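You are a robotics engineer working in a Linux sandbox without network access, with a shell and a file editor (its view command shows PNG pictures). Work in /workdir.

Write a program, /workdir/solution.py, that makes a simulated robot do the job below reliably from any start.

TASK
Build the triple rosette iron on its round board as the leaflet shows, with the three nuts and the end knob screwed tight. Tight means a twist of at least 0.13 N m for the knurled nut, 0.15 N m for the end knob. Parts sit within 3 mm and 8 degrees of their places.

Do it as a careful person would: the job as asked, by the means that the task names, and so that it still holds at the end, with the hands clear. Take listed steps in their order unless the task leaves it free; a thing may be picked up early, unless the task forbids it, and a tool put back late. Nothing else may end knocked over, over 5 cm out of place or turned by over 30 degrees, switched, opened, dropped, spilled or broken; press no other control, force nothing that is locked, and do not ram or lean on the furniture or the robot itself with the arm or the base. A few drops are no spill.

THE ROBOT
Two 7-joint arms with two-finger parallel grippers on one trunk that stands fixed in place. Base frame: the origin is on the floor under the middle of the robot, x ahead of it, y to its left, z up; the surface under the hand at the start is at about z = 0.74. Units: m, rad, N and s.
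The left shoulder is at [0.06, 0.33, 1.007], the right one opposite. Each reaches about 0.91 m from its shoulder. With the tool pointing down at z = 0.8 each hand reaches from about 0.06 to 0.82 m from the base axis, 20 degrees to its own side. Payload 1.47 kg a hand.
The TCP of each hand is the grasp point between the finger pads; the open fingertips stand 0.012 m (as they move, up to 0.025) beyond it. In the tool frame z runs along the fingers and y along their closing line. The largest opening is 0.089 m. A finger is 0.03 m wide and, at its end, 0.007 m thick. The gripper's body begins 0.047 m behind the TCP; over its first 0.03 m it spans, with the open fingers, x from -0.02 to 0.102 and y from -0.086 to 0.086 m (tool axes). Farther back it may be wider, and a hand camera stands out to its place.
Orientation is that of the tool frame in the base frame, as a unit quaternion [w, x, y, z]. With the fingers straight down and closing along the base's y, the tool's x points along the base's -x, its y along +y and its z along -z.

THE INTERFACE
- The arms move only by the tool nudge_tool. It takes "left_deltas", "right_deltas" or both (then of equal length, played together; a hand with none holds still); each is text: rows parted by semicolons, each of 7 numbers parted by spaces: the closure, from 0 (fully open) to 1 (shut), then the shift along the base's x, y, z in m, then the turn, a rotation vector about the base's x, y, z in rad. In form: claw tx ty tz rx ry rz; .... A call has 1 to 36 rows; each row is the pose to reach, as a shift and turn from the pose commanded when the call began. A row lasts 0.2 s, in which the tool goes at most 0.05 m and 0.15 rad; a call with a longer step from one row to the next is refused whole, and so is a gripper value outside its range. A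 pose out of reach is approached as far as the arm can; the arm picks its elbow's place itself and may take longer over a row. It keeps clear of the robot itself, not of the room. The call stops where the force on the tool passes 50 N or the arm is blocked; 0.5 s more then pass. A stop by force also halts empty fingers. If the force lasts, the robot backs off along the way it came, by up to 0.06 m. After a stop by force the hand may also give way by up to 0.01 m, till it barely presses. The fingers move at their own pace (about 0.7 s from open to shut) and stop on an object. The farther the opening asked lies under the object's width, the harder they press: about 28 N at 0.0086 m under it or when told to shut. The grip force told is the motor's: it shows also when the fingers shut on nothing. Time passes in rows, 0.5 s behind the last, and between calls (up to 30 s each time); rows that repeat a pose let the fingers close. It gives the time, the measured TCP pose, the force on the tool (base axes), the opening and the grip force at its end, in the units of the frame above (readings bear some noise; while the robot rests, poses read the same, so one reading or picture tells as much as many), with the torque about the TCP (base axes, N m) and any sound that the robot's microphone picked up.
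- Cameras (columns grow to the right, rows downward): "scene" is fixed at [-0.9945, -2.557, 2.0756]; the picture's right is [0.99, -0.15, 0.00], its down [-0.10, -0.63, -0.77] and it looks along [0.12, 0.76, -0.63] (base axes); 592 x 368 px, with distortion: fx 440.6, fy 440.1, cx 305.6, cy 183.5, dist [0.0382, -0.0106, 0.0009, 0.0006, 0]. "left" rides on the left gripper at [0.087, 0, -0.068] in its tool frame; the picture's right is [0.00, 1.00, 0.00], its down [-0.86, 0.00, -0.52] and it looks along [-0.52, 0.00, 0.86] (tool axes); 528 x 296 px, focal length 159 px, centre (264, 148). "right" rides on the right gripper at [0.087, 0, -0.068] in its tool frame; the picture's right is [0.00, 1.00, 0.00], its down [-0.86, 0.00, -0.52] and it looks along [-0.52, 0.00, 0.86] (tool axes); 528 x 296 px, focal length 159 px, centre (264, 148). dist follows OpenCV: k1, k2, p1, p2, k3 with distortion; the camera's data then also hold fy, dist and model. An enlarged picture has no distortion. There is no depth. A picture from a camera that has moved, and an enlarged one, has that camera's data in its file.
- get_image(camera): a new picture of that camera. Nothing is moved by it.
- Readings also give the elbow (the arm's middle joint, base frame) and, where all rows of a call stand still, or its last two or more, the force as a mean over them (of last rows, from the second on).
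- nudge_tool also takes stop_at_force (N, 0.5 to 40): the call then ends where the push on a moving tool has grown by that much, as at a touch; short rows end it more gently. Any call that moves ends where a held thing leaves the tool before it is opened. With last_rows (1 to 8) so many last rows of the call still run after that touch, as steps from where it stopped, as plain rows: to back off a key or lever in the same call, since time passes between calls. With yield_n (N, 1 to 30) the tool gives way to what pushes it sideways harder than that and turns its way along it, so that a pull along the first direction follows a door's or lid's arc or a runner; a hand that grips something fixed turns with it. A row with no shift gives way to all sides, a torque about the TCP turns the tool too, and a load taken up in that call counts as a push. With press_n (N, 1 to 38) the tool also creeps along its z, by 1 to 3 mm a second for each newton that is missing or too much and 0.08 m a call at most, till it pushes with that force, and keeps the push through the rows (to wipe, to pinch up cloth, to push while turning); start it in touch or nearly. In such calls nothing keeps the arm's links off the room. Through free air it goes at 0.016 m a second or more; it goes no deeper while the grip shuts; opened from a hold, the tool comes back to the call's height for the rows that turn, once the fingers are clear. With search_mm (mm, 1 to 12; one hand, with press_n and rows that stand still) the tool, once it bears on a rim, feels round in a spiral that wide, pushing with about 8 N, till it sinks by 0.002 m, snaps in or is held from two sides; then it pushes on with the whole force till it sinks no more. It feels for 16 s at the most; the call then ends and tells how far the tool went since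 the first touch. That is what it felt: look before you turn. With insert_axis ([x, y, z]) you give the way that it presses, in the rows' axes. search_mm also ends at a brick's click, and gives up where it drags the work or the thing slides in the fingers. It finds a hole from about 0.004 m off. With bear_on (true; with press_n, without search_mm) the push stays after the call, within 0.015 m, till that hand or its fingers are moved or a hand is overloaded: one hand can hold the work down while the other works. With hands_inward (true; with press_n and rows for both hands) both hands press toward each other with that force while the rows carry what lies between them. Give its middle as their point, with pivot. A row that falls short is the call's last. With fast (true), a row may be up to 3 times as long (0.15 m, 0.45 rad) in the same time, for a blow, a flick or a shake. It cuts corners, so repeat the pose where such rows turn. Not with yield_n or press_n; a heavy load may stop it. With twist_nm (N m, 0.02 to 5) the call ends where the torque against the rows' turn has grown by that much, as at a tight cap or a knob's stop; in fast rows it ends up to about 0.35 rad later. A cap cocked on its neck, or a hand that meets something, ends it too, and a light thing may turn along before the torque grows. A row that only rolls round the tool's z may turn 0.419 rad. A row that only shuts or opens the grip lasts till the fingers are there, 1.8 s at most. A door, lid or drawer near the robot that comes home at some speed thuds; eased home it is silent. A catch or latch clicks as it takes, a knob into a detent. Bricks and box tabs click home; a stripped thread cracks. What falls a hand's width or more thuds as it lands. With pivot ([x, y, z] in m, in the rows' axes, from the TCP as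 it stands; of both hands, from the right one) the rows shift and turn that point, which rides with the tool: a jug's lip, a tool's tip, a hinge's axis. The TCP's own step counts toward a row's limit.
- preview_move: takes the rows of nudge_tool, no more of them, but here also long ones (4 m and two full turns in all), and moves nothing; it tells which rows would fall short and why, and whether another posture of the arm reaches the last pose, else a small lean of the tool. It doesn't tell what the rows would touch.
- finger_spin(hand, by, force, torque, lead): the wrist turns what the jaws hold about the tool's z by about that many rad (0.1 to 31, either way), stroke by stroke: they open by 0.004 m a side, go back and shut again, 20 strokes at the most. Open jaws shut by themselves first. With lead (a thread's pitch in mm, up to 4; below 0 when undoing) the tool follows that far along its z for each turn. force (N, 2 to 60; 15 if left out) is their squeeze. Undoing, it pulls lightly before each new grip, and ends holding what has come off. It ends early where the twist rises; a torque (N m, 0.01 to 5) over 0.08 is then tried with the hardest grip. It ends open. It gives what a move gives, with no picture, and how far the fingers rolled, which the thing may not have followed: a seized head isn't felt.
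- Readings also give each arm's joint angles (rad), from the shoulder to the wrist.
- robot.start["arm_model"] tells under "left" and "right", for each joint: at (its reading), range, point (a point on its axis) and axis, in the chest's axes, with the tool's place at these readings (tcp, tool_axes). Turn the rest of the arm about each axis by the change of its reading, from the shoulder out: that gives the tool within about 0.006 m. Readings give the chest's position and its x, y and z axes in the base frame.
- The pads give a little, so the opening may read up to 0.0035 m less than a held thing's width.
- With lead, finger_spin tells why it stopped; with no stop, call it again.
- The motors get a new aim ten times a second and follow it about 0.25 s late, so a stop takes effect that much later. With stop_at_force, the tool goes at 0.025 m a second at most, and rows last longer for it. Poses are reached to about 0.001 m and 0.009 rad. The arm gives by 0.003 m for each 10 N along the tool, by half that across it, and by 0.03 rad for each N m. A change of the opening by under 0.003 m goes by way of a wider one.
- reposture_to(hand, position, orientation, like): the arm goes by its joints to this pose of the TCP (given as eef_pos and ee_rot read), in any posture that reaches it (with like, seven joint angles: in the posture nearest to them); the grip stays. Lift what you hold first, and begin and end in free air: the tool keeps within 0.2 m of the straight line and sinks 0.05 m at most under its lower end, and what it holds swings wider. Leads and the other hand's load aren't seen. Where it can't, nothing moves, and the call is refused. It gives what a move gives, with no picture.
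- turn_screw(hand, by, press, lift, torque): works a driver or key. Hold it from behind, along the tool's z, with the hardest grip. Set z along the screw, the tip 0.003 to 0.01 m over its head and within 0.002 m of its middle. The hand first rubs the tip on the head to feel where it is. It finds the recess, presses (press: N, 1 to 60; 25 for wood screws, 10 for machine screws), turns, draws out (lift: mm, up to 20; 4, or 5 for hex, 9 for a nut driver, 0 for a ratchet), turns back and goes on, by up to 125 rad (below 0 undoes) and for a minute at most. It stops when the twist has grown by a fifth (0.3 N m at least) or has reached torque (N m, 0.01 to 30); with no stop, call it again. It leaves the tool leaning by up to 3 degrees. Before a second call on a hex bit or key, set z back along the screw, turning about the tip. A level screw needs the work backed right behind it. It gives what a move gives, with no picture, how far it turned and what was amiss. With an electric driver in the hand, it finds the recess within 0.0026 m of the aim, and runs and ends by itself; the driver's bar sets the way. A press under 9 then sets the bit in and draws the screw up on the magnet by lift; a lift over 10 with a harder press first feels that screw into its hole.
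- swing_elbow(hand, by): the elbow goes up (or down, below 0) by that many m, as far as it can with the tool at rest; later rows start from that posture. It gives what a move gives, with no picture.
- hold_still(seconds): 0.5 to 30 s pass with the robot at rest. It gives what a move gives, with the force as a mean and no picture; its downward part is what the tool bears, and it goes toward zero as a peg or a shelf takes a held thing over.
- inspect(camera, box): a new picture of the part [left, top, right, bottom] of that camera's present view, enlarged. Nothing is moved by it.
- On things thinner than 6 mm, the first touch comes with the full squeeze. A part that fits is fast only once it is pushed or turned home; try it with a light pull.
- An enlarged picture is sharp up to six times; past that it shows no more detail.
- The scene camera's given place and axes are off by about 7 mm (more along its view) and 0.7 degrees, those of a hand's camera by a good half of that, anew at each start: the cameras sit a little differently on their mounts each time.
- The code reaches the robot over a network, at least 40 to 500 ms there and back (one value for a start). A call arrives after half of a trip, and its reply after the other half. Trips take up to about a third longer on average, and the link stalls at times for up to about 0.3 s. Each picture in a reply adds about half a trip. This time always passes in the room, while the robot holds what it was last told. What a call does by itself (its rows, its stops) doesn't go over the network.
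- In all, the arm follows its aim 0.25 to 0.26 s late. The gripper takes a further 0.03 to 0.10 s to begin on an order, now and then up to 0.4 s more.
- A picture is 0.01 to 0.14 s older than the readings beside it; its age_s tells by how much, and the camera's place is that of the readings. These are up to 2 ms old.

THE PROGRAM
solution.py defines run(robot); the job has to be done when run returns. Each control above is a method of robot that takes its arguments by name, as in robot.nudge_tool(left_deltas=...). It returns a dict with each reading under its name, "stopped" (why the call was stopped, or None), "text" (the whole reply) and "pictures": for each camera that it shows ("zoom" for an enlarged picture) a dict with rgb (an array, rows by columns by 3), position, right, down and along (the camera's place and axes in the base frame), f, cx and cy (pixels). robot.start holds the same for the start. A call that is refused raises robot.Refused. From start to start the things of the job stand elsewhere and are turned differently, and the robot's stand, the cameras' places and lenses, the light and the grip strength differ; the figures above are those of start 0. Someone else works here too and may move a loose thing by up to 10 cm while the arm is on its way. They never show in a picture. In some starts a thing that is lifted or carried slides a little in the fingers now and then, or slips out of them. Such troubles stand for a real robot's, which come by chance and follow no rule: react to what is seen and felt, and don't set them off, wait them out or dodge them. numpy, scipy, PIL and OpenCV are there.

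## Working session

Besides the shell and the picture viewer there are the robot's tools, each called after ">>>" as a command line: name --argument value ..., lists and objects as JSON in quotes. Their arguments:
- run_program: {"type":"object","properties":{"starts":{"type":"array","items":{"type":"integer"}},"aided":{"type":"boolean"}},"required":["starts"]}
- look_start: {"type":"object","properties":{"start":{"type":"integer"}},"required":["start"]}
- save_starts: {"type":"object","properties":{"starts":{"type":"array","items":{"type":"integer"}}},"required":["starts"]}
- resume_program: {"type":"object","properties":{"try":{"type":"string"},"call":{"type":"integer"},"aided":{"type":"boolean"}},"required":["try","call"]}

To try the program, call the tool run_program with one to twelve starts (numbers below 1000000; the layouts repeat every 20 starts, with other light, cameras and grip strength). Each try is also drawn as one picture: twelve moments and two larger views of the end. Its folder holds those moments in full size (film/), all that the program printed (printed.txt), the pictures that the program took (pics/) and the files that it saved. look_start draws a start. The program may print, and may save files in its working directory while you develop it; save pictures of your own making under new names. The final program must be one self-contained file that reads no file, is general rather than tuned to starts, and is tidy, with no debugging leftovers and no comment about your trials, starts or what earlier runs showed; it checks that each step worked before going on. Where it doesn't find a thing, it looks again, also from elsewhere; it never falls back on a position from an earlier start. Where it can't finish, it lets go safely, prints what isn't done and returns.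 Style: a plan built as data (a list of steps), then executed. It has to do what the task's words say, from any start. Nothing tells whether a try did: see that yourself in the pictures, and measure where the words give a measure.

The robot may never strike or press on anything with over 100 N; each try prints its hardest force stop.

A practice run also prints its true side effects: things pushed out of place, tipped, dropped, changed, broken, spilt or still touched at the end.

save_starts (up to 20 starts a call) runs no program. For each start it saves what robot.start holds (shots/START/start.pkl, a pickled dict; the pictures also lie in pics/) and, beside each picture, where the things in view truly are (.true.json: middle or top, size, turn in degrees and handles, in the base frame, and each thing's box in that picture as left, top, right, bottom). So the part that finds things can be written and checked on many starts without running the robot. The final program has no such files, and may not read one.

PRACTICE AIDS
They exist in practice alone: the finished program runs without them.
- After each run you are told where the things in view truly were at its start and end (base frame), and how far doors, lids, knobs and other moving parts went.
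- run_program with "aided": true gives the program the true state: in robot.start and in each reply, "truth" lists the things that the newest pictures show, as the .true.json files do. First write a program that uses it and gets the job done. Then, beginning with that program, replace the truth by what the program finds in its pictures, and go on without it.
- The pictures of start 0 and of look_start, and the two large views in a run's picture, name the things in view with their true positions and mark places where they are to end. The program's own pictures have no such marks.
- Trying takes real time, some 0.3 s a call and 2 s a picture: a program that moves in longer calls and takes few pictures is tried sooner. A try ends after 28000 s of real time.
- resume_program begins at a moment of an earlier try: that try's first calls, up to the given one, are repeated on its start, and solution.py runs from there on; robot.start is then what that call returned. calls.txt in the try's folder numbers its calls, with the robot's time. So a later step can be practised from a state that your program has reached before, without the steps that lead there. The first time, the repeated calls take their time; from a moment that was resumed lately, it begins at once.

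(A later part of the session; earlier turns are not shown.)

```bash
cd /workdir/dev; cat src/50_hand.py src/55_strokes.py
```

```text
# ------------------------------------------------------------------ the hands

WRIST_POINTS = filled([[(-0.05, 0.05)] * 3], [0.05] * 3)
UP = np.array([0, 0, 1.0])
LEAST_BEND = 0.3  # a straighter wrist makes the arm swing round
# The wrist's place, how much farther the arm could stretch, and the wrist's last two joints.
Posture = namedtuple("Posture", "wrist spare bend roll")


def thinned(path, step):
    """The path after its first pose, without the poses that a row of this length can pass over."""
    kept = path[:1]
    for pose, following in zip(path[1:], path[2:]):
        ahead, aside = following[:3, 3] - kept[-1][:3, 3], pose[:3, 3] - kept[-1][:3, 3]
        straight = np.linalg.norm(np.cross(unit(ahead), aside)) < 2 * MM
        if not straight or np.linalg.norm(ahead) > step or np.linalg.norm(rotvec_between(kept[-1], following)) > 0.14:
            kept.append(pose)
    return kept[1:] + path[-1:]


class Hand:
    """One arm with its gripper and camera."""

    def __init__(self, robot, side):
        self.robot, self.side = robot, side
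        self.mount = NOMINAL_MOUNT.copy()
        self.closure = 0.0
        self.held, self.inside, self.width = None, np.eye(4), 0.0
        self.read(robot.start)
        model = robot.start["arm_model"][side]
        joints = np.array(model["point"])
        self.shoulder = joints[1] + robot.start["chest position"]
        self.outward = np.sign(self.shoulder[1])
        self.upper_arm, self.forearm = np.linalg.norm(joints[[3, 4]] - joints[[1, 3]], axis=1)
        self.droop = np.arccos(abs(unit(joints[4] - joints[3]) @ model["axis"][4]))
        wrist = np.array(model["tcp"]) - joints[5]
        self.hand_length = wrist @ model["tool_axes"][2]
        self.wrist_offset = np.sqrt(wrist @ wrist - self.hand_length ** 2)
        self.roll_sign = -np.sign(np.dot(model["axis"][6], model["tool_axes"][2]))
        self.roll_limit = model["range"][6][1]

    def read(self, reply):
        w, x, y, z = reply[self.side + "_ee_rot"]
        self.pose = make_pose(reply[self.side + "_eef_pos"], Rotation.from_quat([x, y, z, w]).as_rotvec())
        self.opening = reply[self.side + "_width"]
        self.joints = reply[self.side + "_joint angles"]
        self.force = np.array(reply.get(self.side + "_mean force", reply[self.side + "_ft_force"]))
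        self.reply = reply
        return reply

    # -- what the arm can reach

    def azimuth(self, pose):
        x, y = pose[:2, 3] - self.shoulder[:2]
        return np.arctan2(y, x)

    def posture(self, pose):
        """How the arm stands at a pose, with its elbow up."""
        axis = pose[:3, 2]
        wrist = back = pose[:3, 3] - self.hand_length * axis
        for _ in range(3):
            away = wrist - self.shoulder
            distance, level = np.linalg.norm(away), unit(away * (1, 1, 0))
            cosine = (self.forearm ** 2 + distance ** 2 - self.upper_arm ** 2) / (2 * self.forearm * distance)
            dip = np.arccos(min(1, cosine)) + self.droop - np.arcsin(away[2] / distance)
            forearm = np.cos(dip) * level - np.sin(dip) * UP
            side = -np.sign(axis @ (np.sin(dip) * level + np.cos(dip) * UP))
            offset = side * unit(forearm - (forearm @ axis) * axis)
            wrist = back - self.wrist_offset * offset
        return Posture(wrist, self.upper_arm + self.forearm - np.linalg.norm(wrist - self.shoulder),
                       side * np.arccos(forearm @ axis), self.roll_sign * np.arctan2(offset @ pose[:3, 1], offset @ pose[:3, 0]))

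    def roll_at(self, pose, near=0.06):
        """The wrist's last joint at a pose. The elbow's share in it is known only near the hand."""
        share = self.joints[6] - self.posture(self.pose).roll if apart(pose, self.pose) < near else 0
        return wrap(self.posture(pose).roll + share)

    def reaches(self, pose, spare_roll=0.6):
        posture = self.posture(pose)
        clear_of_trunk = posture.wrist[0] > 0.22 or self.outward * posture.wrist[1] > 0.15
        return (0.012 < posture.spare < 0.45 and posture.bend > LEAST_BEND and clear_of_trunk
                and abs(self.roll_at(pose)) < self.roll_limit - spare_roll)

    def wound_up(self):
        """Whether the arm has strayed into a posture from which it does not get everywhere."""
        flipped = self.joints[5] < -0.1 and self.posture(self.pose).bend > 0
        return (flipped or abs(self.joints[4]) > 2.4 or max(abs(self.joints[0]), abs(self.joints[2])) > 2.9
                or self.reply[self.side + "_elbow"][2] < self.shoulder[2] - 0.02)

    def unbent(self, pose):
        """The pose, leaning no more than keeps the wrist bent."""
        while pose[2, 0] > 0.05 and self.posture(pose).bend < LEAST_BEND:
            pose = pose @ make_pose(rotvec=(0, -0.05, 0))
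        return pose

    def eased(self, pose):
        """The pose, turned away from the end of the wrist's roll."""
        roll = self.roll_at(pose)
        return turned(pose, self.roll_sign * (np.clip(roll, -2.4, 2.4) - roll))

    def drawn_in(self, pose):
        """The pose, moved toward the shoulder as far as the arm needs."""
        for _ in range(40):
            if self.posture(pose).spare > 0.008:
                break
            pose = shifted(pose, *-0.006 * direction(self.azimuth(pose)))
        return pose

    def yaw_change(self, goal):
        """The turn to the goal's yaw, the way round that the wrist allows."""
        about = self.roll_sign * (self.roll_at(goal, np.inf) - self.joints[6]) + self.azimuth(goal) - self.azimuth(self.pose)
        return about + wrap(yaw_of(goal) - yaw_of(self.pose) - about)

    def points(self, pose, opening):
        """Points that fill the hand and the wrist at this pose."""
        return np.vstack([apply(pose, gripper_points(round(opening, 3))), self.posture(pose).wrist + WRIST_POINTS])

    def points_with_load(self, pose):
        points = [self.points(pose, self.opening)]
        if self.held:
            base = [(*share * point, 0) for point in arc(self.held.shape.radius)[::4] for share in (0.4, 0.7, 1)]
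            points.append(apply(pose @ self.inside, base))
        return np.vstack(points)

    # -- moving

    def command(self, control, **arguments):
        """Call one of the robot's controls; a part that leaves the fingers is noticed."""
        try:
            self.read(control(**arguments))
        except self.robot.Refused as refusal:
            raise Trouble(f"the {self.side} hand's move was refused: {refusal}") from refusal
        if self.held and not self.grips():
            part, self.held = self.held, None
            part.pose, part.seat = self.pose @ self.inside, None
            note("LOST", part.shape.name, part.pose[:3, 3], self.opening, self.reply["stopped"])
            raise Moved(part)
        return self.reply

    def send(self, rows, **options):
        """Play rows of (shift, turn) or (shift, turn, closure)."""
        text = "; ".join(" ".join(f"{value:.5f}" for value in (*(row[2:] or [self.closure]), *row[0], *row[1]))
                         for row in rows)
        return self.command(self.robot.nudge_tool, **{self.side + "_deltas": text}, **options)

    def raise_elbow(self):
        with contextlib.suppress(Trouble):
            self.command(self.robot.swing_elbow, hand=self.side, by=0.3)

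    def reposture(self, goal):
        """Go by the joints to a goal ahead of the shoulder, with the elbow up, if the robot finds a way."""
        x, y, z, w = Rotation.from_matrix(goal[:3, :3]).as_quat().tolist()
        with contextlib.suppress(Trouble):
            self.command(self.robot.reposture_to, hand=self.side, position=goal[:3, 3].tolist(),
                         orientation=[w, x, y, z], like=[0, 0, 0, 1.8, 0, 1.3, 0])

    def grips(self):
        return abs(self.opening - self.width) < 0.004

    @staticmethod
    def line(start, goal, turn=None, step=0.04):
        """Poses along a straight line, each a row's step from the last."""
        if turn is None:
            turn = wrap(yaw_of(goal) - yaw_of(start))
        shift, rest = goal[:3, 3] - start[:3, 3], rotvec_between(turned(start, turn), goal)
        rest = upright(yaw=-turn)[:3, :3] @ rest
        count = int(max(np.linalg.norm(shift) / step, np.hypot(turn, np.linalg.norm(rest)) / 0.135)) + 1
        poses = []
        for share in np.arange(1, count + 1) / count:
            pose = upright(yaw=turn * share) @ make_pose(rotvec=rest * share) @ start
            pose[:3, 3] = start[:3, 3] + shift * share
            poses.append(pose)
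        return poses

    def follow(self, path, rest=3, **options):
        """Go through the poses and rest at the last; tells whether a force stopped the hand."""
        path, aim = list(path) + [path[-1]] * rest, self.pose
        while path:
            count = 1
            while count < min(36, len(path)) and np.linalg.norm(rotvec_between(aim, path[count])) < 2.9:
                count += 1
            reply = self.send([(pose[:3, 3] - aim[:3, 3], rotvec_between(aim, pose)) for pose in path[:count]],
                              **options)
            if reply["stopped"]:
                note("stopped", reply["stopped"][:150])
                return True
            aim, path = path[count - 1], path[count:]
            if "out of reach" in reply["text"] and np.abs(self.pose - aim).max() > 0.01:
                raise Trouble(f"the {self.side} hand falls short")
        return False

    def go(self, path, **options):
        if self.follow(path, **options):
            raise Trouble(f"the {self.side} hand was stopped on its way: {self.reply['stopped']}")

    def move(self, goal):
        self.go(self.line(self.pose, goal))

    def settle(self, goal):
        """Go to the goal and take out what the arm misses it by."""
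        for _ in range(5):
            self.move(goal)
            if apart(self.pose, goal) < 0.4 * MM and np.linalg.norm(rotvec_between(self.pose, goal)) < 0.008:
                break

    def feel(self, goal, force):
        """Go slowly toward the goal until a touch; tells whether there was one."""
        return self.follow(self.line(self.pose, goal, step=0.004), rest=2, stop_at_force=force)

    def lower(self, depth, force):
        return self.feel(shifted(self.pose, z=-depth), force)

    def set_opening(self, opening, rest=2):
        self.closure = float(np.clip(1 - opening / FULL_OPENING, 0, 1))
        self.send([(np.zeros(3), np.zeros(3))] * (1 + rest))

    def release(self):
        self.held = None
        self.set_opening(self.width + 0.012, rest=3)

    # -- looking

    def look(self, points):
        """An enlarged picture that holds these points."""
        whole = self.robot.start["pictures"][self.side]
        local = apply(inverse(self.pose @ self.mount), points)
        pixels = np.array([whole["cx"], whole["cy"]]) + whole["f"] * local[:, :2] / np.maximum(local[:, 2:], 0.02)
        low, high = pixels.min(0).clip(0, PICTURE_SIZE), pixels.max(0).clip(0, PICTURE_SIZE)
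        size = PICTURE_SIZE * np.clip(((high - low) / PICTURE_SIZE).max(), 1 / 6, 1)
        corner = np.clip((low + high - size) / 2, 0, PICTURE_SIZE - size)
        box = [int(round(value)) for value in (*corner, *(corner + size))]
        return View(self.robot.inspect(camera=self.side, box=box)["pictures"]["zoom"], self)


# ------------------------------------------------------------------ screwing

def sweep(start, end, pace, depth, closure):
    """Stations (angle, depth, closure) of one sweep of the wrist; the last one is at rest."""
    angles = np.linspace(start, end, int(np.ceil(abs(end - start) / pace)) + 1)
    return [(angle, depth, closure) for angle in (*angles[1:], end)]


class Strokes:
    """Turns a nut or knob as fingers do: shut, turn, open, turn back. A tightening stroke begins at `home`."""

    def __init__(self, hand, home, shape):
        self.hand, self.home = hand, home
        self.span, self.opening = shape.stroke, shape.width + 0.009
        self.apart = 1 - self.opening / FULL_OPENING

    def play(self, angle, stations, **options):
        """From this angle on, go through the stations and end with open fingers; tells whether the twist stopped it."""
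        hand = self.hand
        hand.move(turned(self.home, -angle))
        rows = [((0, 0, -depth), (0, 0, -angle), closure) for angle, depth, closure in stations]
        stopped = hand.send(rows, **options)["stopped"]
        note("play", len(stations), options, hand.pose[:3, 3], wrap(yaw_of(self.home) - yaw_of(hand.pose)), hand.reply[hand.side + "_torque"][2], hand.opening, hand.reply[hand.side + "_grip_force"], (stopped or "")[:18], _truth_of(hand))
        if stopped:
            hand.set_opening(self.opening, rest=1)
        return bool(stopped)

    def catch_thread(self):
        """Give the part, still held as it was set on, its first stroke, and let go."""
        hand, axis = self.hand, self.hand.pose @ self.hand.inside
        angles = np.linspace(0, self.span, int(self.span / 0.12) + 2)
        hand.go([shifted(turned(hand.pose, -angle, axis), z=-0.002) for angle in angles])
        hand.held = None
        hand.set_opening(self.opening)

    def run_down(self, angle):
        """Quick strokes, through this angle at most."""
        forth = [(0, 0, 1), *sweep(0, self.span, 0.41, 0, 1), (self.span, 0, self.apart)]
        back = sweep(self.span, 0, 0.41, 0, self.apart)
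        left = int(angle / self.span)
        while left > 0:
            count = min(left, (36 + len(back)) // len(forth + back))
            left -= count
            if self.play(0, (forth + back) * (count - 1) + forth, twist_nm=0.13):
                break

    def turn_lightly(self, angle):
        """Turn by this angle, either way, without bearing down."""
        self.play(max(0, -angle), [(0, 0, 1), *sweep(0, angle, 0.1, 0, 1), (angle, 0, self.apart)])

    def turn_bearing(self, twist, depth, pace):
        """One stroke that bears down, aiming `depth` too low; tells whether it met the twist."""
        return self.play(0, [(0, 0, 1), (0, depth, 1), (0, depth, 1), *sweep(0, self.span, pace, depth, 1),
                             (self.span, 0, 1), (self.span, 0, 1), (self.span, 0, self.apart)], twist_nm=twist)
```

```bash
cd /workdir/dev; cat src/60_bench.py
```

```text
# ------------------------------------------------------------------ getting about and finding things

SURVEYS = [{"left": (0.05, 0.22, 0.39), "right": (-0.12, -0.29, -0.46, -0.62)},
           {"left": (-0.03, 0.14, 0.31), "right": (-0.04, -0.21, -0.38, -0.54)}]
# Yaw from the arm's direction, lean, distance, and how far the camera aims beside the board's middle.
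CALIBRATION_VIEWS = [(1.8, 0.0, 0.2, 0.0), (1.9, 0.5, 0.19, 0.05), (3.1, 0.0, 0.17, -0.03),
                     (3.2, 0.5, 0.3, 0.0), (4.4, 0.4, 0.2, -0.06), (4.5, 0.0, 0.25, 0.06)]
# How a held part may have moved: it slides down, or else it was pushed along the fingers.
IN_FINGERS = [(1 * MM, 0.5 * MM, 8 * MM, 0.01, 0.03, 0.03), (9 * MM, 0.5 * MM, 9 * MM, 0.01, 0.18, 0.06)]
MARGIN = 0.022


def seen_from(point, yaw, lean, distance):
    """The tool's pose whose camera looks at the point from that distance."""
    pose = tool_pose((0, 0, 0), yaw, lean)
    return shifted(pose, *point - apply(pose @ NOMINAL_MOUNT, (0, 0, distance)))


class Bench:
    """The two hands and what they know of the table. One hand works while the other is parked."""

    def __init__(self, robot):
        self.hands = [Hand(robot, side) for side in ("left", "right")]
        self.scene = Scene(table=0.74)
        self.board, self.overview = self.scene.board, []

    def lift_needed(self, hand, pose):
        return self.scene.lift_needed(hand.points_with_load(pose), MARGIN, [hand.held])

    def cleared(self, hand, pose):
        """The pose, raised clear of all things and drawn within reach."""
        for _ in range(2):
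            pose = hand.drawn_in(shifted(pose, z=self.lift_needed(hand, pose)))
        return pose

    def route(self, hand, goal):
        """A path to the goal that rises as far as the things in between ask for."""
        line = [hand.unbent(pose) for pose in [hand.pose] + hand.line(hand.pose, goal, hand.yaw_change(goal), 0.03)]
        heights = ndimage.maximum_filter1d([self.cleared(hand, pose)[2, 3] for pose in line], 3)
        heights = np.minimum(np.maximum.accumulate(heights), np.maximum.accumulate(heights[::-1])[::-1])
        corners = [hand.pose] + [shifted(pose, z=height - pose[2, 3]) for pose, height in zip(line, heights)] + [goal]
        path = [hand.drawn_in(pose) for start, end in zip(corners, corners[1:]) for pose in hand.line(start, end, step=0.025)]
        return thinned([hand.pose] + path, 0.025 if hand.held else 0.042)

    def unwind(self, hand):
        """Bring an arm that has wound itself up back to its usual posture, high up ahead of its shoulder."""
        if hand.wound_up():
            note("UNWIND", hand.side, hand.joints)
            ahead = tool_pose((*hand.shoulder[:2] + (0.42, 0), self.scene.table + 0.36), np.pi)
            hand.raise_elbow()
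            with contextlib.suppress(Trouble):
                hand.go(self.route(hand, hand.unbent(shifted(hand.pose, *(ahead - hand.pose)[:3, 3]))))
            if hand.pose[2, 3] > self.scene.table + 0.28:
                hand.reposture(ahead)
            note("unwound", hand.pose[:3, 3], hand.joints)

    def park(self, hand):
        parked = tool_pose((0.28, 0.48 * hand.outward, 1.1), hand.outward * np.pi / 2)
        if apart(hand.pose, parked) > 0.05:
            self.unwind(hand)
            hand.go(self.route(hand, parked))

    def travel(self, hand, goal):
        """Go to the goal over all things; if it lies down among them, feel the way there."""
        for other in self.hands:
            if other is not hand:
                self.park(other)
        self.unwind(hand)
        depth = self.lift_needed(hand, goal)
        above = shifted(goal, z=depth) if depth > 0.01 else goal
        hand.go(self.route(hand, hand.drawn_in(above)))
        if hand.wound_up():
            hand.raise_elbow()
        if above is not goal:
            hand.go([hand.drawn_in(pose) for pose in hand.line(above, goal, step=0.02)], stop_at_force=8)

    def rise(self, hand, height):
        """Go straight up to this height over the table."""
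        goal = shifted(hand.pose, z=max(0, self.scene.table + height - hand.pose[2, 3]))
        hand.go([hand.drawn_in(pose) for pose in hand.line(hand.pose, goal, step=0.025)])

    def scan(self, strips):
        """Views of the table, strip by strip."""
        for hand in self.hands:
            for y in strips[hand.side]:
                self.travel(hand, tool_pose((0.52, y + 0.05 * hand.outward, 1.07), hand.outward * np.pi / 2, 0.35))
                yield from [hand.look([(x, y + side, self.scene.table) for x in half for side in (-0.15, 0.15)])
                            for half in ((0.16, 0.68), (0.46, 0.98))]

    def survey(self):
        """Look over the table, and again from other places while parts are missing."""
        self.overview = []
        for hand in self.hands:
            self.rise(hand, 0.3)
        for strips in SURVEYS:
            self.overview += self.scan(strips)
            self.scene.find_missing(self.overview)
            self.scene.map_clutter(self.overview)
            if not self.scene.missing():
                return
        raise Trouble("not found: " + ", ".join(part.shape.name for part in self.scene.missing()))

    def view_of(self, points, turn, lean, distance):
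        """A view of these points, taken by the nearer arm from a side that is turned from its direction."""
        centre = points.mean(0)
        hand = min(self.hands, key=lambda hand: np.linalg.norm(hand.shoulder - centre))
        yaw = hand.azimuth(upright(*centre)) + turn
        self.travel(hand, self.cleared(hand, hand.unbent(seen_from(centre, yaw, lean, distance))))
        if not hand.held and hand.closure:
            hand.set_opening(FULL_OPENING, rest=3)
        return hand.look(points)

    def searches(self, part):
        """Views and the bounds that they cover: around a part's last place first, then all over the table."""
        table, last, bare = self.scene.table, part.last_place[:2], self.scene.bare
        around = part.shape.kind.box(upright(*last, table), 0.13)
        yield ([self.view_of(around, turn, 0.35, 0.34) for turn in (3.1, 2.0, 4.2)],
               (*last - 0.2, table), (*last + 0.2, table + 0.2))
        for strips in SURVEYS:
            yield list(self.scan(strips)), (*bare.min(0) - 0.06, table), (*bare.max(0) + 0.06, table + 0.08)

    def find_again(self, part):
        """Search for a part, and see from close by how it stands or lies."""
        kind = part.shape.kind
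        for hand in self.hands:
            self.rise(hand, 0.22)
        for views, low, high in self.searches(part):
            for centre in self.scene.traces(views, kind, low, high):
                if not self.scene.identify(part, views, centre, 0.7):
                    continue
                box = part.shape.box(part.pose, 0.018)
                centre = apply(part.pose, part.shape.points.mean(0))
                try:
                    close = [self.view_of(box, turn, 0.15, 0.16 + kind.radius) for turn in (2.1, 3.1, 4.1)]
                finally:
                    part.pose = None
                if self.scene.identify(part, close, centre, 0.85):
                    note("found again", close[0].index, kind.name, part.shape.tilt or tilt_of(part.pose), part.pose[:3, 3])
                    return self.scene.forget_clutter(part)
        raise GaveUp(f"the {kind.name} is nowhere to be found")

    def calibrate(self):
        """Find the cameras' mounts, the board and the table's height together, from views of the board's outlines."""
        board, matches = self.board, []
        for hand in self.hands[::-1]:
            for turn, lean, distance, beside in CALIBRATION_VIEWS:
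                yaw = hand.azimuth(board.pose) + turn
                aim = board.pose[:3, 3] + (*beside * direction(yaw + 1), BOARD_TOP)
                self.travel(hand, self.cleared(hand, seen_from(aim, yaw, lean, distance)))
                view = hand.look(BOARD.box(board.pose, -0.01))
                pose, quality = track([view], BOARD, board.pose, (0.012, 0.012, 0.012, 0.01, 0.01, 0.06))
                note("calibration view", view.index, quality)
                if quality > 0.6:
                    points, pixels, normals, weights = match_edges(view, edges_at(BOARD.rows, pose), 1.5)
                    matches.append((view, apply(inverse(pose), points), pixels, normals, weights))
        if any(sum(match[0].hand is hand for match in matches) < 4 for hand in self.hands):
            raise Moved(board)
        start = board.pose

        def misfit(values):
            for hand, change in zip(self.hands, values[4:].reshape(2, 6)):
                hand.mount = NOMINAL_MOUNT @ make_pose(change[:3], change[3:])
            board.pose = start @ upright(*values[:4])
            return np.concatenate([((view.project(apply(board.pose, points)) - pixels) * normals).sum(1)
                                   for view, points, pixels, normals, _ in matches])

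        values, weights = np.zeros(16), np.concatenate([match[4] for match in matches])
        spread = np.array([0.02, 0.02, 0.003, 0.1] + [0.005, 0.005, 0.01, 0.01, 0.01, 0.01] * 2)
        for tolerance in (30, 3, 1):
            values = solve(misfit, values, spread, 0.05 * weights, tolerance)
        error = np.sqrt(np.average(np.minimum(misfit(values) ** 2, 9), weights=weights))
        note("calibration", len(matches), error, 1000 * values, board.pose[:3, 3], yaw_of(board.pose))
        if error > 1:
            misfit(np.zeros(16))
            raise Moved(board)
        self.scene.table = board.pose[2, 3]
        for part in self.scene.parts[1:]:
            guess = shifted(part.pose, z=self.scene.table - part.pose[2, 3])
            part.pose, _ = track([part.seen_in], part.shape, guess, (0.012, 0.012, 0, 0, 0, 0.05))
        self.scene.map_clutter(self.overview)

    def measure(self, hand, part, spread):
        """Measure a loose part where it should stand."""
        view = hand.look(part.shape.box(part.pose, 0.004 + spread))
        pose, quality = track([view], part.shape, part.pose, (spread, spread, 0, 0, 0, spread / part.shape.radius / 2))
        note("measure", view.index, part.shape.name, quality, pose[:3, 3], yaw_of(pose), 1000 * apart(pose, part.pose))
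        if quality < 0.75 * part.shape.least_quality:
            raise Moved(part)
        part.pose = pose

    def measure_board(self, hand):
        """Measure the board by its free outlines and by the moulds and the stem on it."""
        rows = [edges_at(part.shape.rows, part.seat) for part in self.scene.fitted() if part.shape.period]
        shape = replace(BOARD, rows=np.vstack(rows + MARKS[len(rows):]))
        view = hand.look(shape.box(self.board.pose, -0.005))
        for spread in (3 * MM, 12 * MM):
            pose, quality = track([view], shape, self.board.pose, (spread, spread, 0, 0, 0, 13 * spread))
            note("board", view.index, quality, pose[:3, 3], yaw_of(pose), 1000 * (pose - self.board.pose)[:2, 3])
            if quality > 0.3:
                return self.scene.set_board(pose)
        raise Trouble("the board is not to be made out") if self.scene.fitted() else Moved(self.board)

    def measure_held(self, hand):
        """Measure the part in the fingers, in case it has slid."""
        shape, guess = hand.held.shape, hand.pose @ hand.inside
        view = hand.look(shape.box(guess, 0.008))
        pads = upright(*apply(hand.pose, (0, 0, 0.015)), yaw_of(hand.pose))
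        fits = [track([view], shape, guess, spread, pads, firmness=3) for spread in IN_FINGERS]
        pose, quality = fits[fits[1][1] > fits[0][1] + 0.1]
        note("held", view.index, fits[0][1], fits[1][1], 1000 * (inverse(hand.pose) @ pose - hand.inside)[:3, 3], rotvec_between(hand.inside, inverse(hand.pose) @ pose))
        if quality > 0.35:
            hand.inside = inverse(hand.pose) @ pose

    def measure_fitted(self, hand, part, above=0.0):
        """How a part lies off its seat, or off a place that far above it, in the seat's frame; None if it is not there."""
        seat = shifted(self.board.pose @ part.seat, z=above)
        view = hand.look(part.shape.box(seat, 0.006))
        pose, quality = track([view], part.shape, seat, (2 * MM, 2 * MM, 4 * MM, 0, 0, 0.006 / part.shape.radius))
        offset = inverse(seat) @ pose
        note("fitted", view.index, part.shape.name, quality, 1000 * offset[:3, 3], np.degrees(yaw_of(offset)))
        return offset if quality > 0.28 else None
```

```bash
cd /workdir/dev; cat src/70_job.py
```

```text
# ------------------------------------------------------------------ the job

# `seat` is a part's pose on the board, `entry` the height at which it meets the pegs, studs or rod.
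Place = namedtuple("Place", "shape seat entry")
# `pose` is the tool's in the part's frame, `sweep` the poses through which it tips the part from there,
# `play` how much wider than the part the fingers come, and `room` the clearance that the hand must keep.
Grip = namedtuple("Grip", "cost width pose sweep play room", defaults=[(), 0.02, 0.003])
Way = namedtuple("Way", "cost hand grip")
YAWS = np.arange(24) * TURN / 24
LEANS = (0.0, 0.3, 0.55, -0.3, -0.5, 0.85)
LEAN_RANGE = (-0.8, 1.3)
CROSSING = 0.85  # how far an arm turns toward the other side to set a part down
HOVER = 0.04
PAD = 0.015  # half a finger's width
ATTEMPTS = 9


def standing_grip(shape, yaw, lean):
    """The grip of a part from above; leaning, the fingertips take a low one near their lower corner."""
    aside = 0.01 * lean * (shape.hold < 0.01)
    height = max(shape.hold + 0.006 * abs(np.tan(lean)), 0.0035 + (PAD - abs(aside)) * abs(np.sin(lean)))
    return tool_pose((0, 0, height), yaw, lean) @ upright(aside, 0, -fingertip(shape.width))


def carrying_grips(shape, cramped):
    """Grips that keep a part as it stands or lies; in a cramped place also narrow ones, and ones off its centre."""
    lying = shape.tilt and shape.period
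    sides = [(shape.width, upright(yaw=yaw)) for yaw in ((0, np.pi) if lying else YAWS)]
    if shape.tilt == np.pi / 2 and shape.kind.height < 0.03:
        middle = shape.kind.height / 2 - np.mean(shape.barrel)
        sides += [(shape.kind.height, upright(middle, yaw=yaw)) for yaw in (-np.pi / 2, np.pi / 2)]
    for width, side in sides:
        grips = [Grip(6 * abs(lean) + 3 * (not 0 <= lean < 0.6), width, side @ standing_grip(shape, 0, lean))
                 for lean in LEANS]
        grips += [Grip(4, width, side @ standing_grip(shape, 0, 0) @ upright(aside)) for aside in (-0.009, 0.009) * cramped]
        yield from grips
        for cost, room in ((2, 0.003), (20, 0), (40, -0.004)) * cramped:
            yield from [grip._replace(cost=grip.cost + cost, play=0.009, room=room) for grip in grips]


def tipping_grips(shape, tilt):
    """Grips from which the hand's lean tips a fallen part to that tilt."""
    stages = [shape.tilted(stage, shape.spin) for stage in np.linspace(shape.tilt, tilt, 5)]
    before, after = stages[0].waist, stages[-1].waist
    aside = np.linspace(-0.008, 0.008, 17)
    for yaw, change in ((0, tilt - shape.tilt), (np.pi, shape.tilt - tilt)):
        for lean in np.linspace(LEAN_RANGE[0] - min(change, 0), LEAN_RANGE[1] - max(change, 0), 9):
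            depths = [(height - PAD * abs(np.sin(angle)) + aside * np.sin(angle)) / np.cos(angle)
                      for height, angle in ((before - 0.002, lean), (after + 0.002, lean + change))]
            depth = np.minimum(*depths).clip(max=0.01) - 0.01 * np.abs(aside)
            grip = tool_pose((0, 0, before), yaw, lean) @ upright(aside[depth.argmax()], 0, depth.max() - fingertip(shape.width))
            bite = depth.max() + np.ptp(shape.barrel) / 2 * abs(grip[:3, 2] @ shape.rest[:3, 2])
            for turn in ([0] if shape.period else YAWS) if bite > 0.003 else []:
                poses = [upright(yaw=turn) @ stage.rest @ inverse(shape.rest) @ grip for stage in stages]
                yield Grip(500 * max(0, 0.006 - bite) + 2 * abs(lean) + 4 * tilt, shape.width, poses[0], poses[1:])


def over(part, grip, gap):
    """The tool's pose over a grip, with the fingertips that far above the part."""
    tips = apply(grip.pose, (0, 0, fingertip(grip.width)))[2]
    return part.pose @ shifted(grip.pose, z=part.shape.height - tips + gap)


class Job(Bench):
    """Carries out the steps, and tries again after a mishap."""

    def __init__(self, robot):
        super().__init__(robot)
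        self.mishaps = []

    # -- choosing how to take and to place a part

    def room(self, hand, pose, opening, without):
        points = hand.points(pose, opening)
        return self.scene.clearance(points, without) if points[:, 2].min() > self.scene.table - 0.003 else -np.inf

    def strain(self, hand, pose):
        """How awkward a pose is: a turned or straight wrist, a stretched arm, or an attitude that has led to a mishap."""
        repeats = sum(other is hand and np.linalg.norm(rotvec_between(old, pose)) < 0.4 for other, old in self.mishaps)
        posture = hand.posture(pose)
        return abs(hand.roll_at(pose)) + 20 * max(0, 0.05 - posture.spare) + 4 * max(0, 0.5 - posture.bend) + 3 * repeats

    def placing(self, hand, part, inside, place):
        """The best way for a hand to put a part, held like this, in its place: (cost, seat), or None."""
        shape, board = part.shape, self.board.pose
        if shape.thread and tilt_of(inside) > 0.25:
            return None
        turns = np.arange(0, TURN - 0.01, shape.period) if shape.period else YAWS
        passed, span, spare_roll = [part, self.board], shape.stroke, 0.6
        if shape is NUT:
            toward_rod = yaw_of(place.seat) - yaw_of(place.seat @ inverse(inside))
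            turns = toward_rod + np.array([NUT_WINDOW[1], -NUT_WINDOW[0]])
            passed, spare_roll = passed + self.scene.fitted(), 0.04
        best = None
        for turn in turns:
            seat = turned(place.seat, turn)
            tool = board @ seat @ inverse(inside)
            poses = [turned(tool, -angle) for angle in np.unique(np.linspace(0, span, 4))]
            above = shifted(tool, z=place.entry - seat[2, 3] + 0.025)
            if all(hand.reaches(pose, spare_roll) for pose in poses + [above]):
                cost = self.strain(hand, turned(above, -span / 2))
                if best is None or cost < best[0]:
                    room = min(self.room(hand, pose, shape.width + 0.012, passed) for pose in poses)
                    cost += 150 * max(0, 0.02 - room)
                    if room > 0.001 and (best is None or cost < best[0]):
                        best = cost, seat
        return best

    def best_way(self, part, grips, place=None):
        """The best hand and grip, if a place is given one that serves to put the part there; None if there is none."""
        options = []
        for hand, grip in itertools.product(self.hands, grips):
            poses = [part.pose @ pose for pose in (grip.pose, *grip.sweep)]
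            if all(hand.reaches(pose) for pose in poses + [over(part, grip, HOVER)]):
                crossing = max(0, -hand.outward * part.pose[1, 3])
                options.append((grip.cost + max(self.strain(hand, pose) for pose in poses) + 3 * crossing, hand, grip, poses))
        best = Way(np.inf, None, None)
        for cost, hand, grip, poses in sorted(options, key=lambda option: option[0]):
            if cost >= best.cost:
                break
            room = min(self.room(hand, pose, grip.width + grip.play, [part])
                       for pose in poses[::2] + [over(part, grip, 0.012)])
            cost += 200 * max(0, 0.02 - room)
            if room > grip.room and cost < best.cost:
                placing = self.placing(hand, part, inverse(grip.pose), place) if place else (0, None)
                if placing and cost + placing[0] < best.cost:
                    best = Way(cost + placing[0], hand, grip)
        return best if best.hand else None

    def taking(self, part, place=None):
        """The best way to take a part and carry it."""
        return self.best_way(part, carrying_grips(part.shape, cramped=not place), place)

    def tipping(self, part):
        """The best way to tip a fallen part toward upright where it lies, if that is on the open table."""
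        shape = part.shape
        footprint = apply(upright(*part.pose[:2, 3], self.scene.table), rings((shape.radius, 0)))
        if self.scene.clearance(footprint, [part]) < 0.003:
            return None
        tilts = [tilt for tilt in shape.releases if 0.1 < shape.tilt - tilt < 1.9]
        return self.best_way(part, [grip for tilt in tilts for grip in tipping_grips(shape, tilt)])

    def spots_for(self, hand, way_on):
        """Free poses on the table for the held part, from which `way_on(part)` finds a way: (cost, pose)."""
        part = hand.held
        spots = [upright(*spot, self.scene.table) for spot in self.scene.free_spots(part)]
        spots = [spot for spot in spots if hand.outward * hand.azimuth(spot) > -CROSSING]
        for spot in spots[2 * len(self.mishaps):][:100]:
            for turn in (2.3, 3.9, 1.6, 4.7, np.pi):
                part.pose = turned(spot, hand.azimuth(spot) + turn - yaw_of(inverse(hand.inside)))
                tool = part.pose @ inverse(hand.inside)
                if (all(hand.reaches(shifted(tool, z=z)) for z in (0, 0.06))
                        and self.room(hand, tool, hand.width + 0.012, [part]) > MARGIN):
                    if way := way_on(part):
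                        yield way.cost + self.strain(hand, tool), part.pose
                    if not part.shape.tilt:
                        break

    # -- handling

    def pick(self, part, hand, grip):
        note("grasp", part.shape.name, hand.side, yaw_of(part.pose @ grip.pose), round(np.arcsin(grip.pose[2, 0]), 2), grip.width)
        self.travel(hand, over(part, grip, HOVER))
        hand.set_opening(grip.width + grip.play)
        self.measure(hand, part, 0.012)
        hand.go(hand.line(hand.pose, over(part, grip, 0.012), step=0.01), stop_at_force=8)
        self.measure(hand, part, 0.003)
        hand.settle(over(part, grip, 0.012))
        goal = part.pose @ grip.pose
        if hand.feel(goal, 5):
            raise Trouble(f"the fingers met something beside the {part.shape.name}")
        hand.set_opening(max(0, grip.width - 0.009), rest=4)
        note("grip", hand.opening, hand.reply[hand.side + "_grip_force"], 1000 * (hand.pose - goal)[:3, 3])
        hand.width = grip.width
        try:
            if not hand.grips():
                raise Moved(part)
            self.measure(hand, part, 0.003)
        except (Moved, Trouble):
            hand.set_opening(grip.width + grip.play)
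            raise
        hand.held, hand.inside = part, inverse(hand.pose) @ part.pose

    def set_aside(self, hand, way_on):
        """Put the held part down on a free spot of the table, from which there is a way on."""
        part, spots = hand.held, list(itertools.islice(self.spots_for(hand, way_on), 5))
        if not spots:
            raise Trouble(f"there is no free spot for the {part.shape.name}")
        part.pose = pose = min(spots, key=lambda spot: spot[0])[1]
        note("set aside", part.shape.name, pose[:3, 3])
        self.travel(hand, shifted(pose @ inverse(hand.inside), z=0.025))
        hand.lower(0.03, 4)
        if (hand.pose @ hand.inside - pose)[2, 3] > 0.009:
            raise Trouble(f"the {part.shape.name} does not reach the table")
        hand.release()

    def tip_up(self, part):
        """Tip a fallen part toward upright; where there is no room for that, first move it to where there is."""
        if not any(hand.held for hand in self.hands):
            way = self.tipping(part) or self.taking(part)
            if not way:
                raise Trouble(f"no hand can take the fallen {part.shape.name}")
            _, hand, grip = way
            self.pick(part, hand, grip)
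            if grip.sweep:
                note("tip", round(np.arcsin(grip.sweep[-1][2, 0]), 2))
                lifted = shifted(hand.pose @ inverse(grip.pose), z=0.008)
                corners = [hand.pose] + [lifted @ pose for pose in (grip.pose, *grip.sweep)]
                with contextlib.suppress(Trouble):
                    hand.go([pose for start, end in zip(corners, corners[1:]) for pose in hand.line(start, end)])
                hand.lower(0.012, 4)
                hand.release()
        for hand in self.hands:
            if hand.held:
                self.set_aside(hand, self.tipping)
        part.lose()

    def restore(self):
        """Find what has moved, and stand up what has fallen over."""
        if self.board.lost:
            self.survey()
        for part in self.scene.parts[1:]:
            for _ in range(6):
                if part.lost:
                    self.find_again(part)
                if not part.shape.tilt:
                    break
                self.tip_up(part)
            else:
                raise GaveUp(f"the {part.shape.name} does not stay upright")

    def loose(self, shape):
        return [part for part in self.scene.parts if part.shape is shape and part.seat is None]

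    def fell_into(self, place):
        """Whether a part that slipped from the fingers was found in its place; it counts as fitted then."""
        shape = place.shape
        for part in self.loose(shape):
            offset = inverse(self.board.pose @ place.seat) @ part.pose
            skew = wrap(yaw_of(offset), shape.period) if shape.period else 0
            if (not any(hand.held for hand in self.hands) and tilt_of(offset) < 0.1 and abs(skew) < 0.08
                    and np.hypot(*offset[:2, 3]) < 0.002 and offset[2, 3] < shape.thread + 0.002):
                part.seat = turned(place.seat, yaw_of(offset) - skew)
                part.pose = self.board.pose @ part.seat
                return True
        return False

    def fetch(self, place):
        """Get the part for a place into a hand that can put it there, if need be by way of the table."""
        for _ in range(3):
            if not any(hand.held for hand in self.hands):
                for aim in (place, None):
                    ways = [(*way, part) for part in self.loose(place.shape) if (way := self.taking(part, aim))]
                    if ways:
                        break
                else:
                    raise Trouble(f"no hand can take the {place.shape.name}")
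                _, hand, grip, part = min(ways, key=lambda way: way[0])
                self.pick(part, hand, grip)
            hand = next(hand for hand in self.hands if hand.held)
            if self.placing(hand, hand.held, hand.inside, place):
                return hand
            self.set_aside(hand, lambda part: self.taking(part, place))
        raise Trouble(f"no hand can put the {place.shape.name} in its place")

    def come_over(self, hand, part, inside, place):
        """Bring the hand over a place, and choose the part's seat there, where the wrist's true roll is known."""
        for there in (False, True):
            placing = self.placing(hand, part, inside, place)
            if not placing:
                raise Trouble(f"the {hand.side} hand cannot work at the {part.shape.name}'s place")
            if there:
                return placing[1]
            tool = shifted(self.board.pose @ placing[1] @ inverse(inside), z=place.entry - place.seat[2, 3] + 0.024)
            self.travel(hand, self.cleared(hand, hand.eased(turned(tool, -part.shape.stroke / 2))))

    def confirm(self, hand, part):
        """Look at a part that was let go, if need be from other sides, and make sure that it sits on its seat."""
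        for turn in (None, 3.1, 2.1, 4.1):
            if turn is None:
                hand.move(shifted(hand.pose, z=0.02))
            else:
                side = seen_from(part.pose[:3, 3], hand.azimuth(part.pose) + turn, 0.3, 0.2)
                self.travel(hand, self.cleared(hand, side))
                self.measure_board(hand)
            offset = self.measure_fitted(hand, part)
            if offset is not None and np.abs(offset[:3, 3]).max() < 0.0035 and abs(yaw_of(offset)) < 0.135:
                return True
        return False

    # -- the steps

    def fit(self, place):
        """Bring a part over its place and lower it until it rests; a threaded part stays in the fingers."""
        if self.fell_into(place):
            return
        hand = self.fetch(place)
        part, depth = hand.held, place.entry - place.seat[2, 3]
        seat = self.come_over(hand, part, hand.inside, place)

        def tool_at(gap):
            return shifted(self.board.pose @ seat @ inverse(hand.inside), z=depth + gap)

        def shortfall():
            return (hand.pose @ hand.inside - self.board.pose @ seat)[2, 3] - part.shape.thread

        self.travel(hand, turned(tool_at(0.024), -part.shape.stroke / 2))
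        self.measure_board(hand)
        self.measure_held(hand)
        hand.settle(tool_at(0.003))
        hand.lower(depth + 0.008, 6)
        note("insert", 1000 * (hand.pose @ hand.inside - self.board.pose @ seat)[:3, 3], hand.force)
        if shortfall() > 0.0015:
            self.measure_held(hand)
        if (short := shortfall()) > 0.0028:
            hand.move(tool_at(0.01))
            raise Trouble(f"the {part.shape.name} stops {short / MM:.0f} mm too high")
        part.seat, part.pose = seat, self.board.pose @ seat
        if not part.shape.thread:
            hand.release()
            if not self.confirm(hand, part):
                part.seat = None
                raise Moved(part)

    def strokes_for(self, part, place):
        """The strokes that turn a part on its thread; a hand that is not there yet is brought there."""
        shape = part.shape

        def home(seat, inside):
            return shifted(self.board.pose @ seat @ standing_grip(shape, yaw_of(inverse(inside)), 0), z=MM)

        for hand in self.hands:
            if hand.held:
                return Strokes(hand, home(part.seat, hand.inside), shape)
        inside = inverse(standing_grip(shape, 0, 0))
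        ways = [(*way, hand) for hand in self.hands if (way := self.placing(hand, part, inside, place))]
        if not ways:
            raise Trouble(f"no hand can turn the {shape.name}")
        hand = min(ways, key=lambda way: way[0])[2]
        seat = self.come_over(hand, part, inside, place)
        self.travel(hand, shifted(turned(home(seat, inside), -shape.stroke / 2), z=0.04))
        hand.set_opening(shape.width + 0.009)
        self.measure_board(hand)
        hand.settle(shifted(home(seat, inside), z=0.025))
        if hand.lower(0.025, 6):
            raise Trouble(f"the fingers met something beside the {shape.name}")
        return Strokes(hand, home(seat, inside), shape)

    def skew(self, hand, mould):
        """How far a mould is turned from its outline."""
        offset = self.measure_fitted(hand, mould) if mould else None
        return 0.0 if offset is None else yaw_of(offset) - 0.02

    def screw(self, place):
        """Run a nut or the knob down and tighten it. A nut drags its mould round, so that is set straight first."""
        shape, fitted = place.shape, self.scene.fitted()
        there = [part for part in fitted if apart(part.seat, place.seat) < MM]
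        if not any(part.shape is shape for part in there):
            self.fit(place)
            return self.screw(place)
        part = next(part for part in there if part.shape is shape)
        mould = next((part for part in there if part.shape in MOULDS), None)
        strokes = self.strokes_for(part, place)
        hand, snug = strokes.hand, False
        if hand.held:
            strokes.catch_thread()
            if self.measure_fitted(hand, part, shape.thread) is None:
                part.seat = None
                raise Moved(part)
            strokes.run_down(TURN * (shape.thread / PITCH - 1.2) - strokes.span)
        for _ in range(90):
            skew = self.skew(hand, mould)
            if snug and abs(skew) < 0.08:
                break
            if snug:
                strokes.turn_lightly(-strokes.span)
                snug = False
            elif abs(skew) > 0.05:
                strokes.turn_lightly(skew - 0.02)
            else:
                snug = strokes.turn_bearing(0.11, 0.007, 0.11)
        else:
            raise Trouble(f"the {shape.name}'s thread does not come to an end")
        if not any(strokes.turn_bearing(shape.torque + extra, 0.004, strokes.span / 16)
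                   for extra in (0.08, 0.08, 0.06, 0.045, 0.03)):
            raise Trouble(f"the {shape.name} does not get tight")
        hand.move(turned(strokes.home, -strokes.span / 2))
        if not (self.confirm(hand, part) and (not mould or self.confirm(hand, mould))):
            raise Trouble(f"the {shape.name} does not sit as it should")

    def carry_out(self, step):
        """Do a step. After a mishap, look for what has moved and go about it in another way."""
        self.mishaps = []
        for _ in range(ATTEMPTS):
            try:
                self.restore()
                return step.action(self, *step.arguments)
            except (Moved, Trouble) as mishap:
                print(f"{step.name}: {mishap}")
                self.mishaps += [(hand, hand.pose) for hand in self.hands]
                if isinstance(mishap, Moved):
                    mishap.part.lose()
        raise GaveUp("it went wrong too often")

    def leave(self):
        """Stand down what is still held, and take both hands clear of the work."""
        for hand in self.hands:
            with contextlib.suppress(Moved, Trouble):
                if hand.held and hand.held.seat is None:
                    self.set_aside(hand, self.taking)
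            with contextlib.suppress(Moved, Trouble):
                if hand.held:
                    hand.lower(hand.pose[2, 3] - self.scene.table, 4)
                    hand.release()
                self.park(hand)


# ------------------------------------------------------------------ the plan

Step = namedtuple("Step", "name action arguments", defaults=[()])
STUD_TOP = BOARD_TOP + STUD_HEIGHT
STEM_BASE = BOARD_TOP + HUB_HEIGHT
ROD_TOP = STEM_BASE + STEM_HEIGHT
GUARD_BASE = STEM_BASE + COLLAR_HEIGHT
GRIP_BASE = GUARD_BASE + GUARD.height


def make_plan():
    """The leaflet's steps, in its order."""
    plan = [Step("find the parts", Job.survey), Step("calibrate the hand cameras on the board", Job.calibrate)]
    for shape, seat in zip(MOULDS, SEATS):
        plan.append(Step(f"set the {shape.name} in its outline", Job.fit, [Place(shape, seat, PEG_TOP)]))
    plan.append(Step("set the stem over the three studs", Job.fit, [Place(STEM, upright(z=STEM_BASE), STUD_TOP)]))
    for shape, seat in zip(MOULDS, SEATS):
        place = Place(NUT, shifted(seat, z=HUB_HEIGHT + ARM_THICKNESS), STUD_TOP)
        plan.append(Step(f"screw a nut tight on the {shape.name}'s stud", Job.screw, [place]))
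    return plan + [
        Step("slide the heat guard down the rod", Job.fit, [Place(GUARD, upright(z=GUARD_BASE), ROD_TOP)]),
        Step("slide the wooden grip down the rod", Job.fit, [Place(GRIP, upright(z=GRIP_BASE), ROD_TOP)]),
        Step("screw the end knob tight on the rod", Job.screw, [Place(KNOB, upright(z=GRIP_BASE + GRIP.height), ROD_TOP)]),
    ]


def run(robot):
    job, plan = Job(robot), make_plan()
    try:
        while plan:
            job.carry_out(plan[0])
            print("done:", plan.pop(0).name)
    except GaveUp as reason:
        print(f"stopping, as {reason}; not done: " + "; ".join(step.name for step in plan))
    finally:
        job.leave()
```

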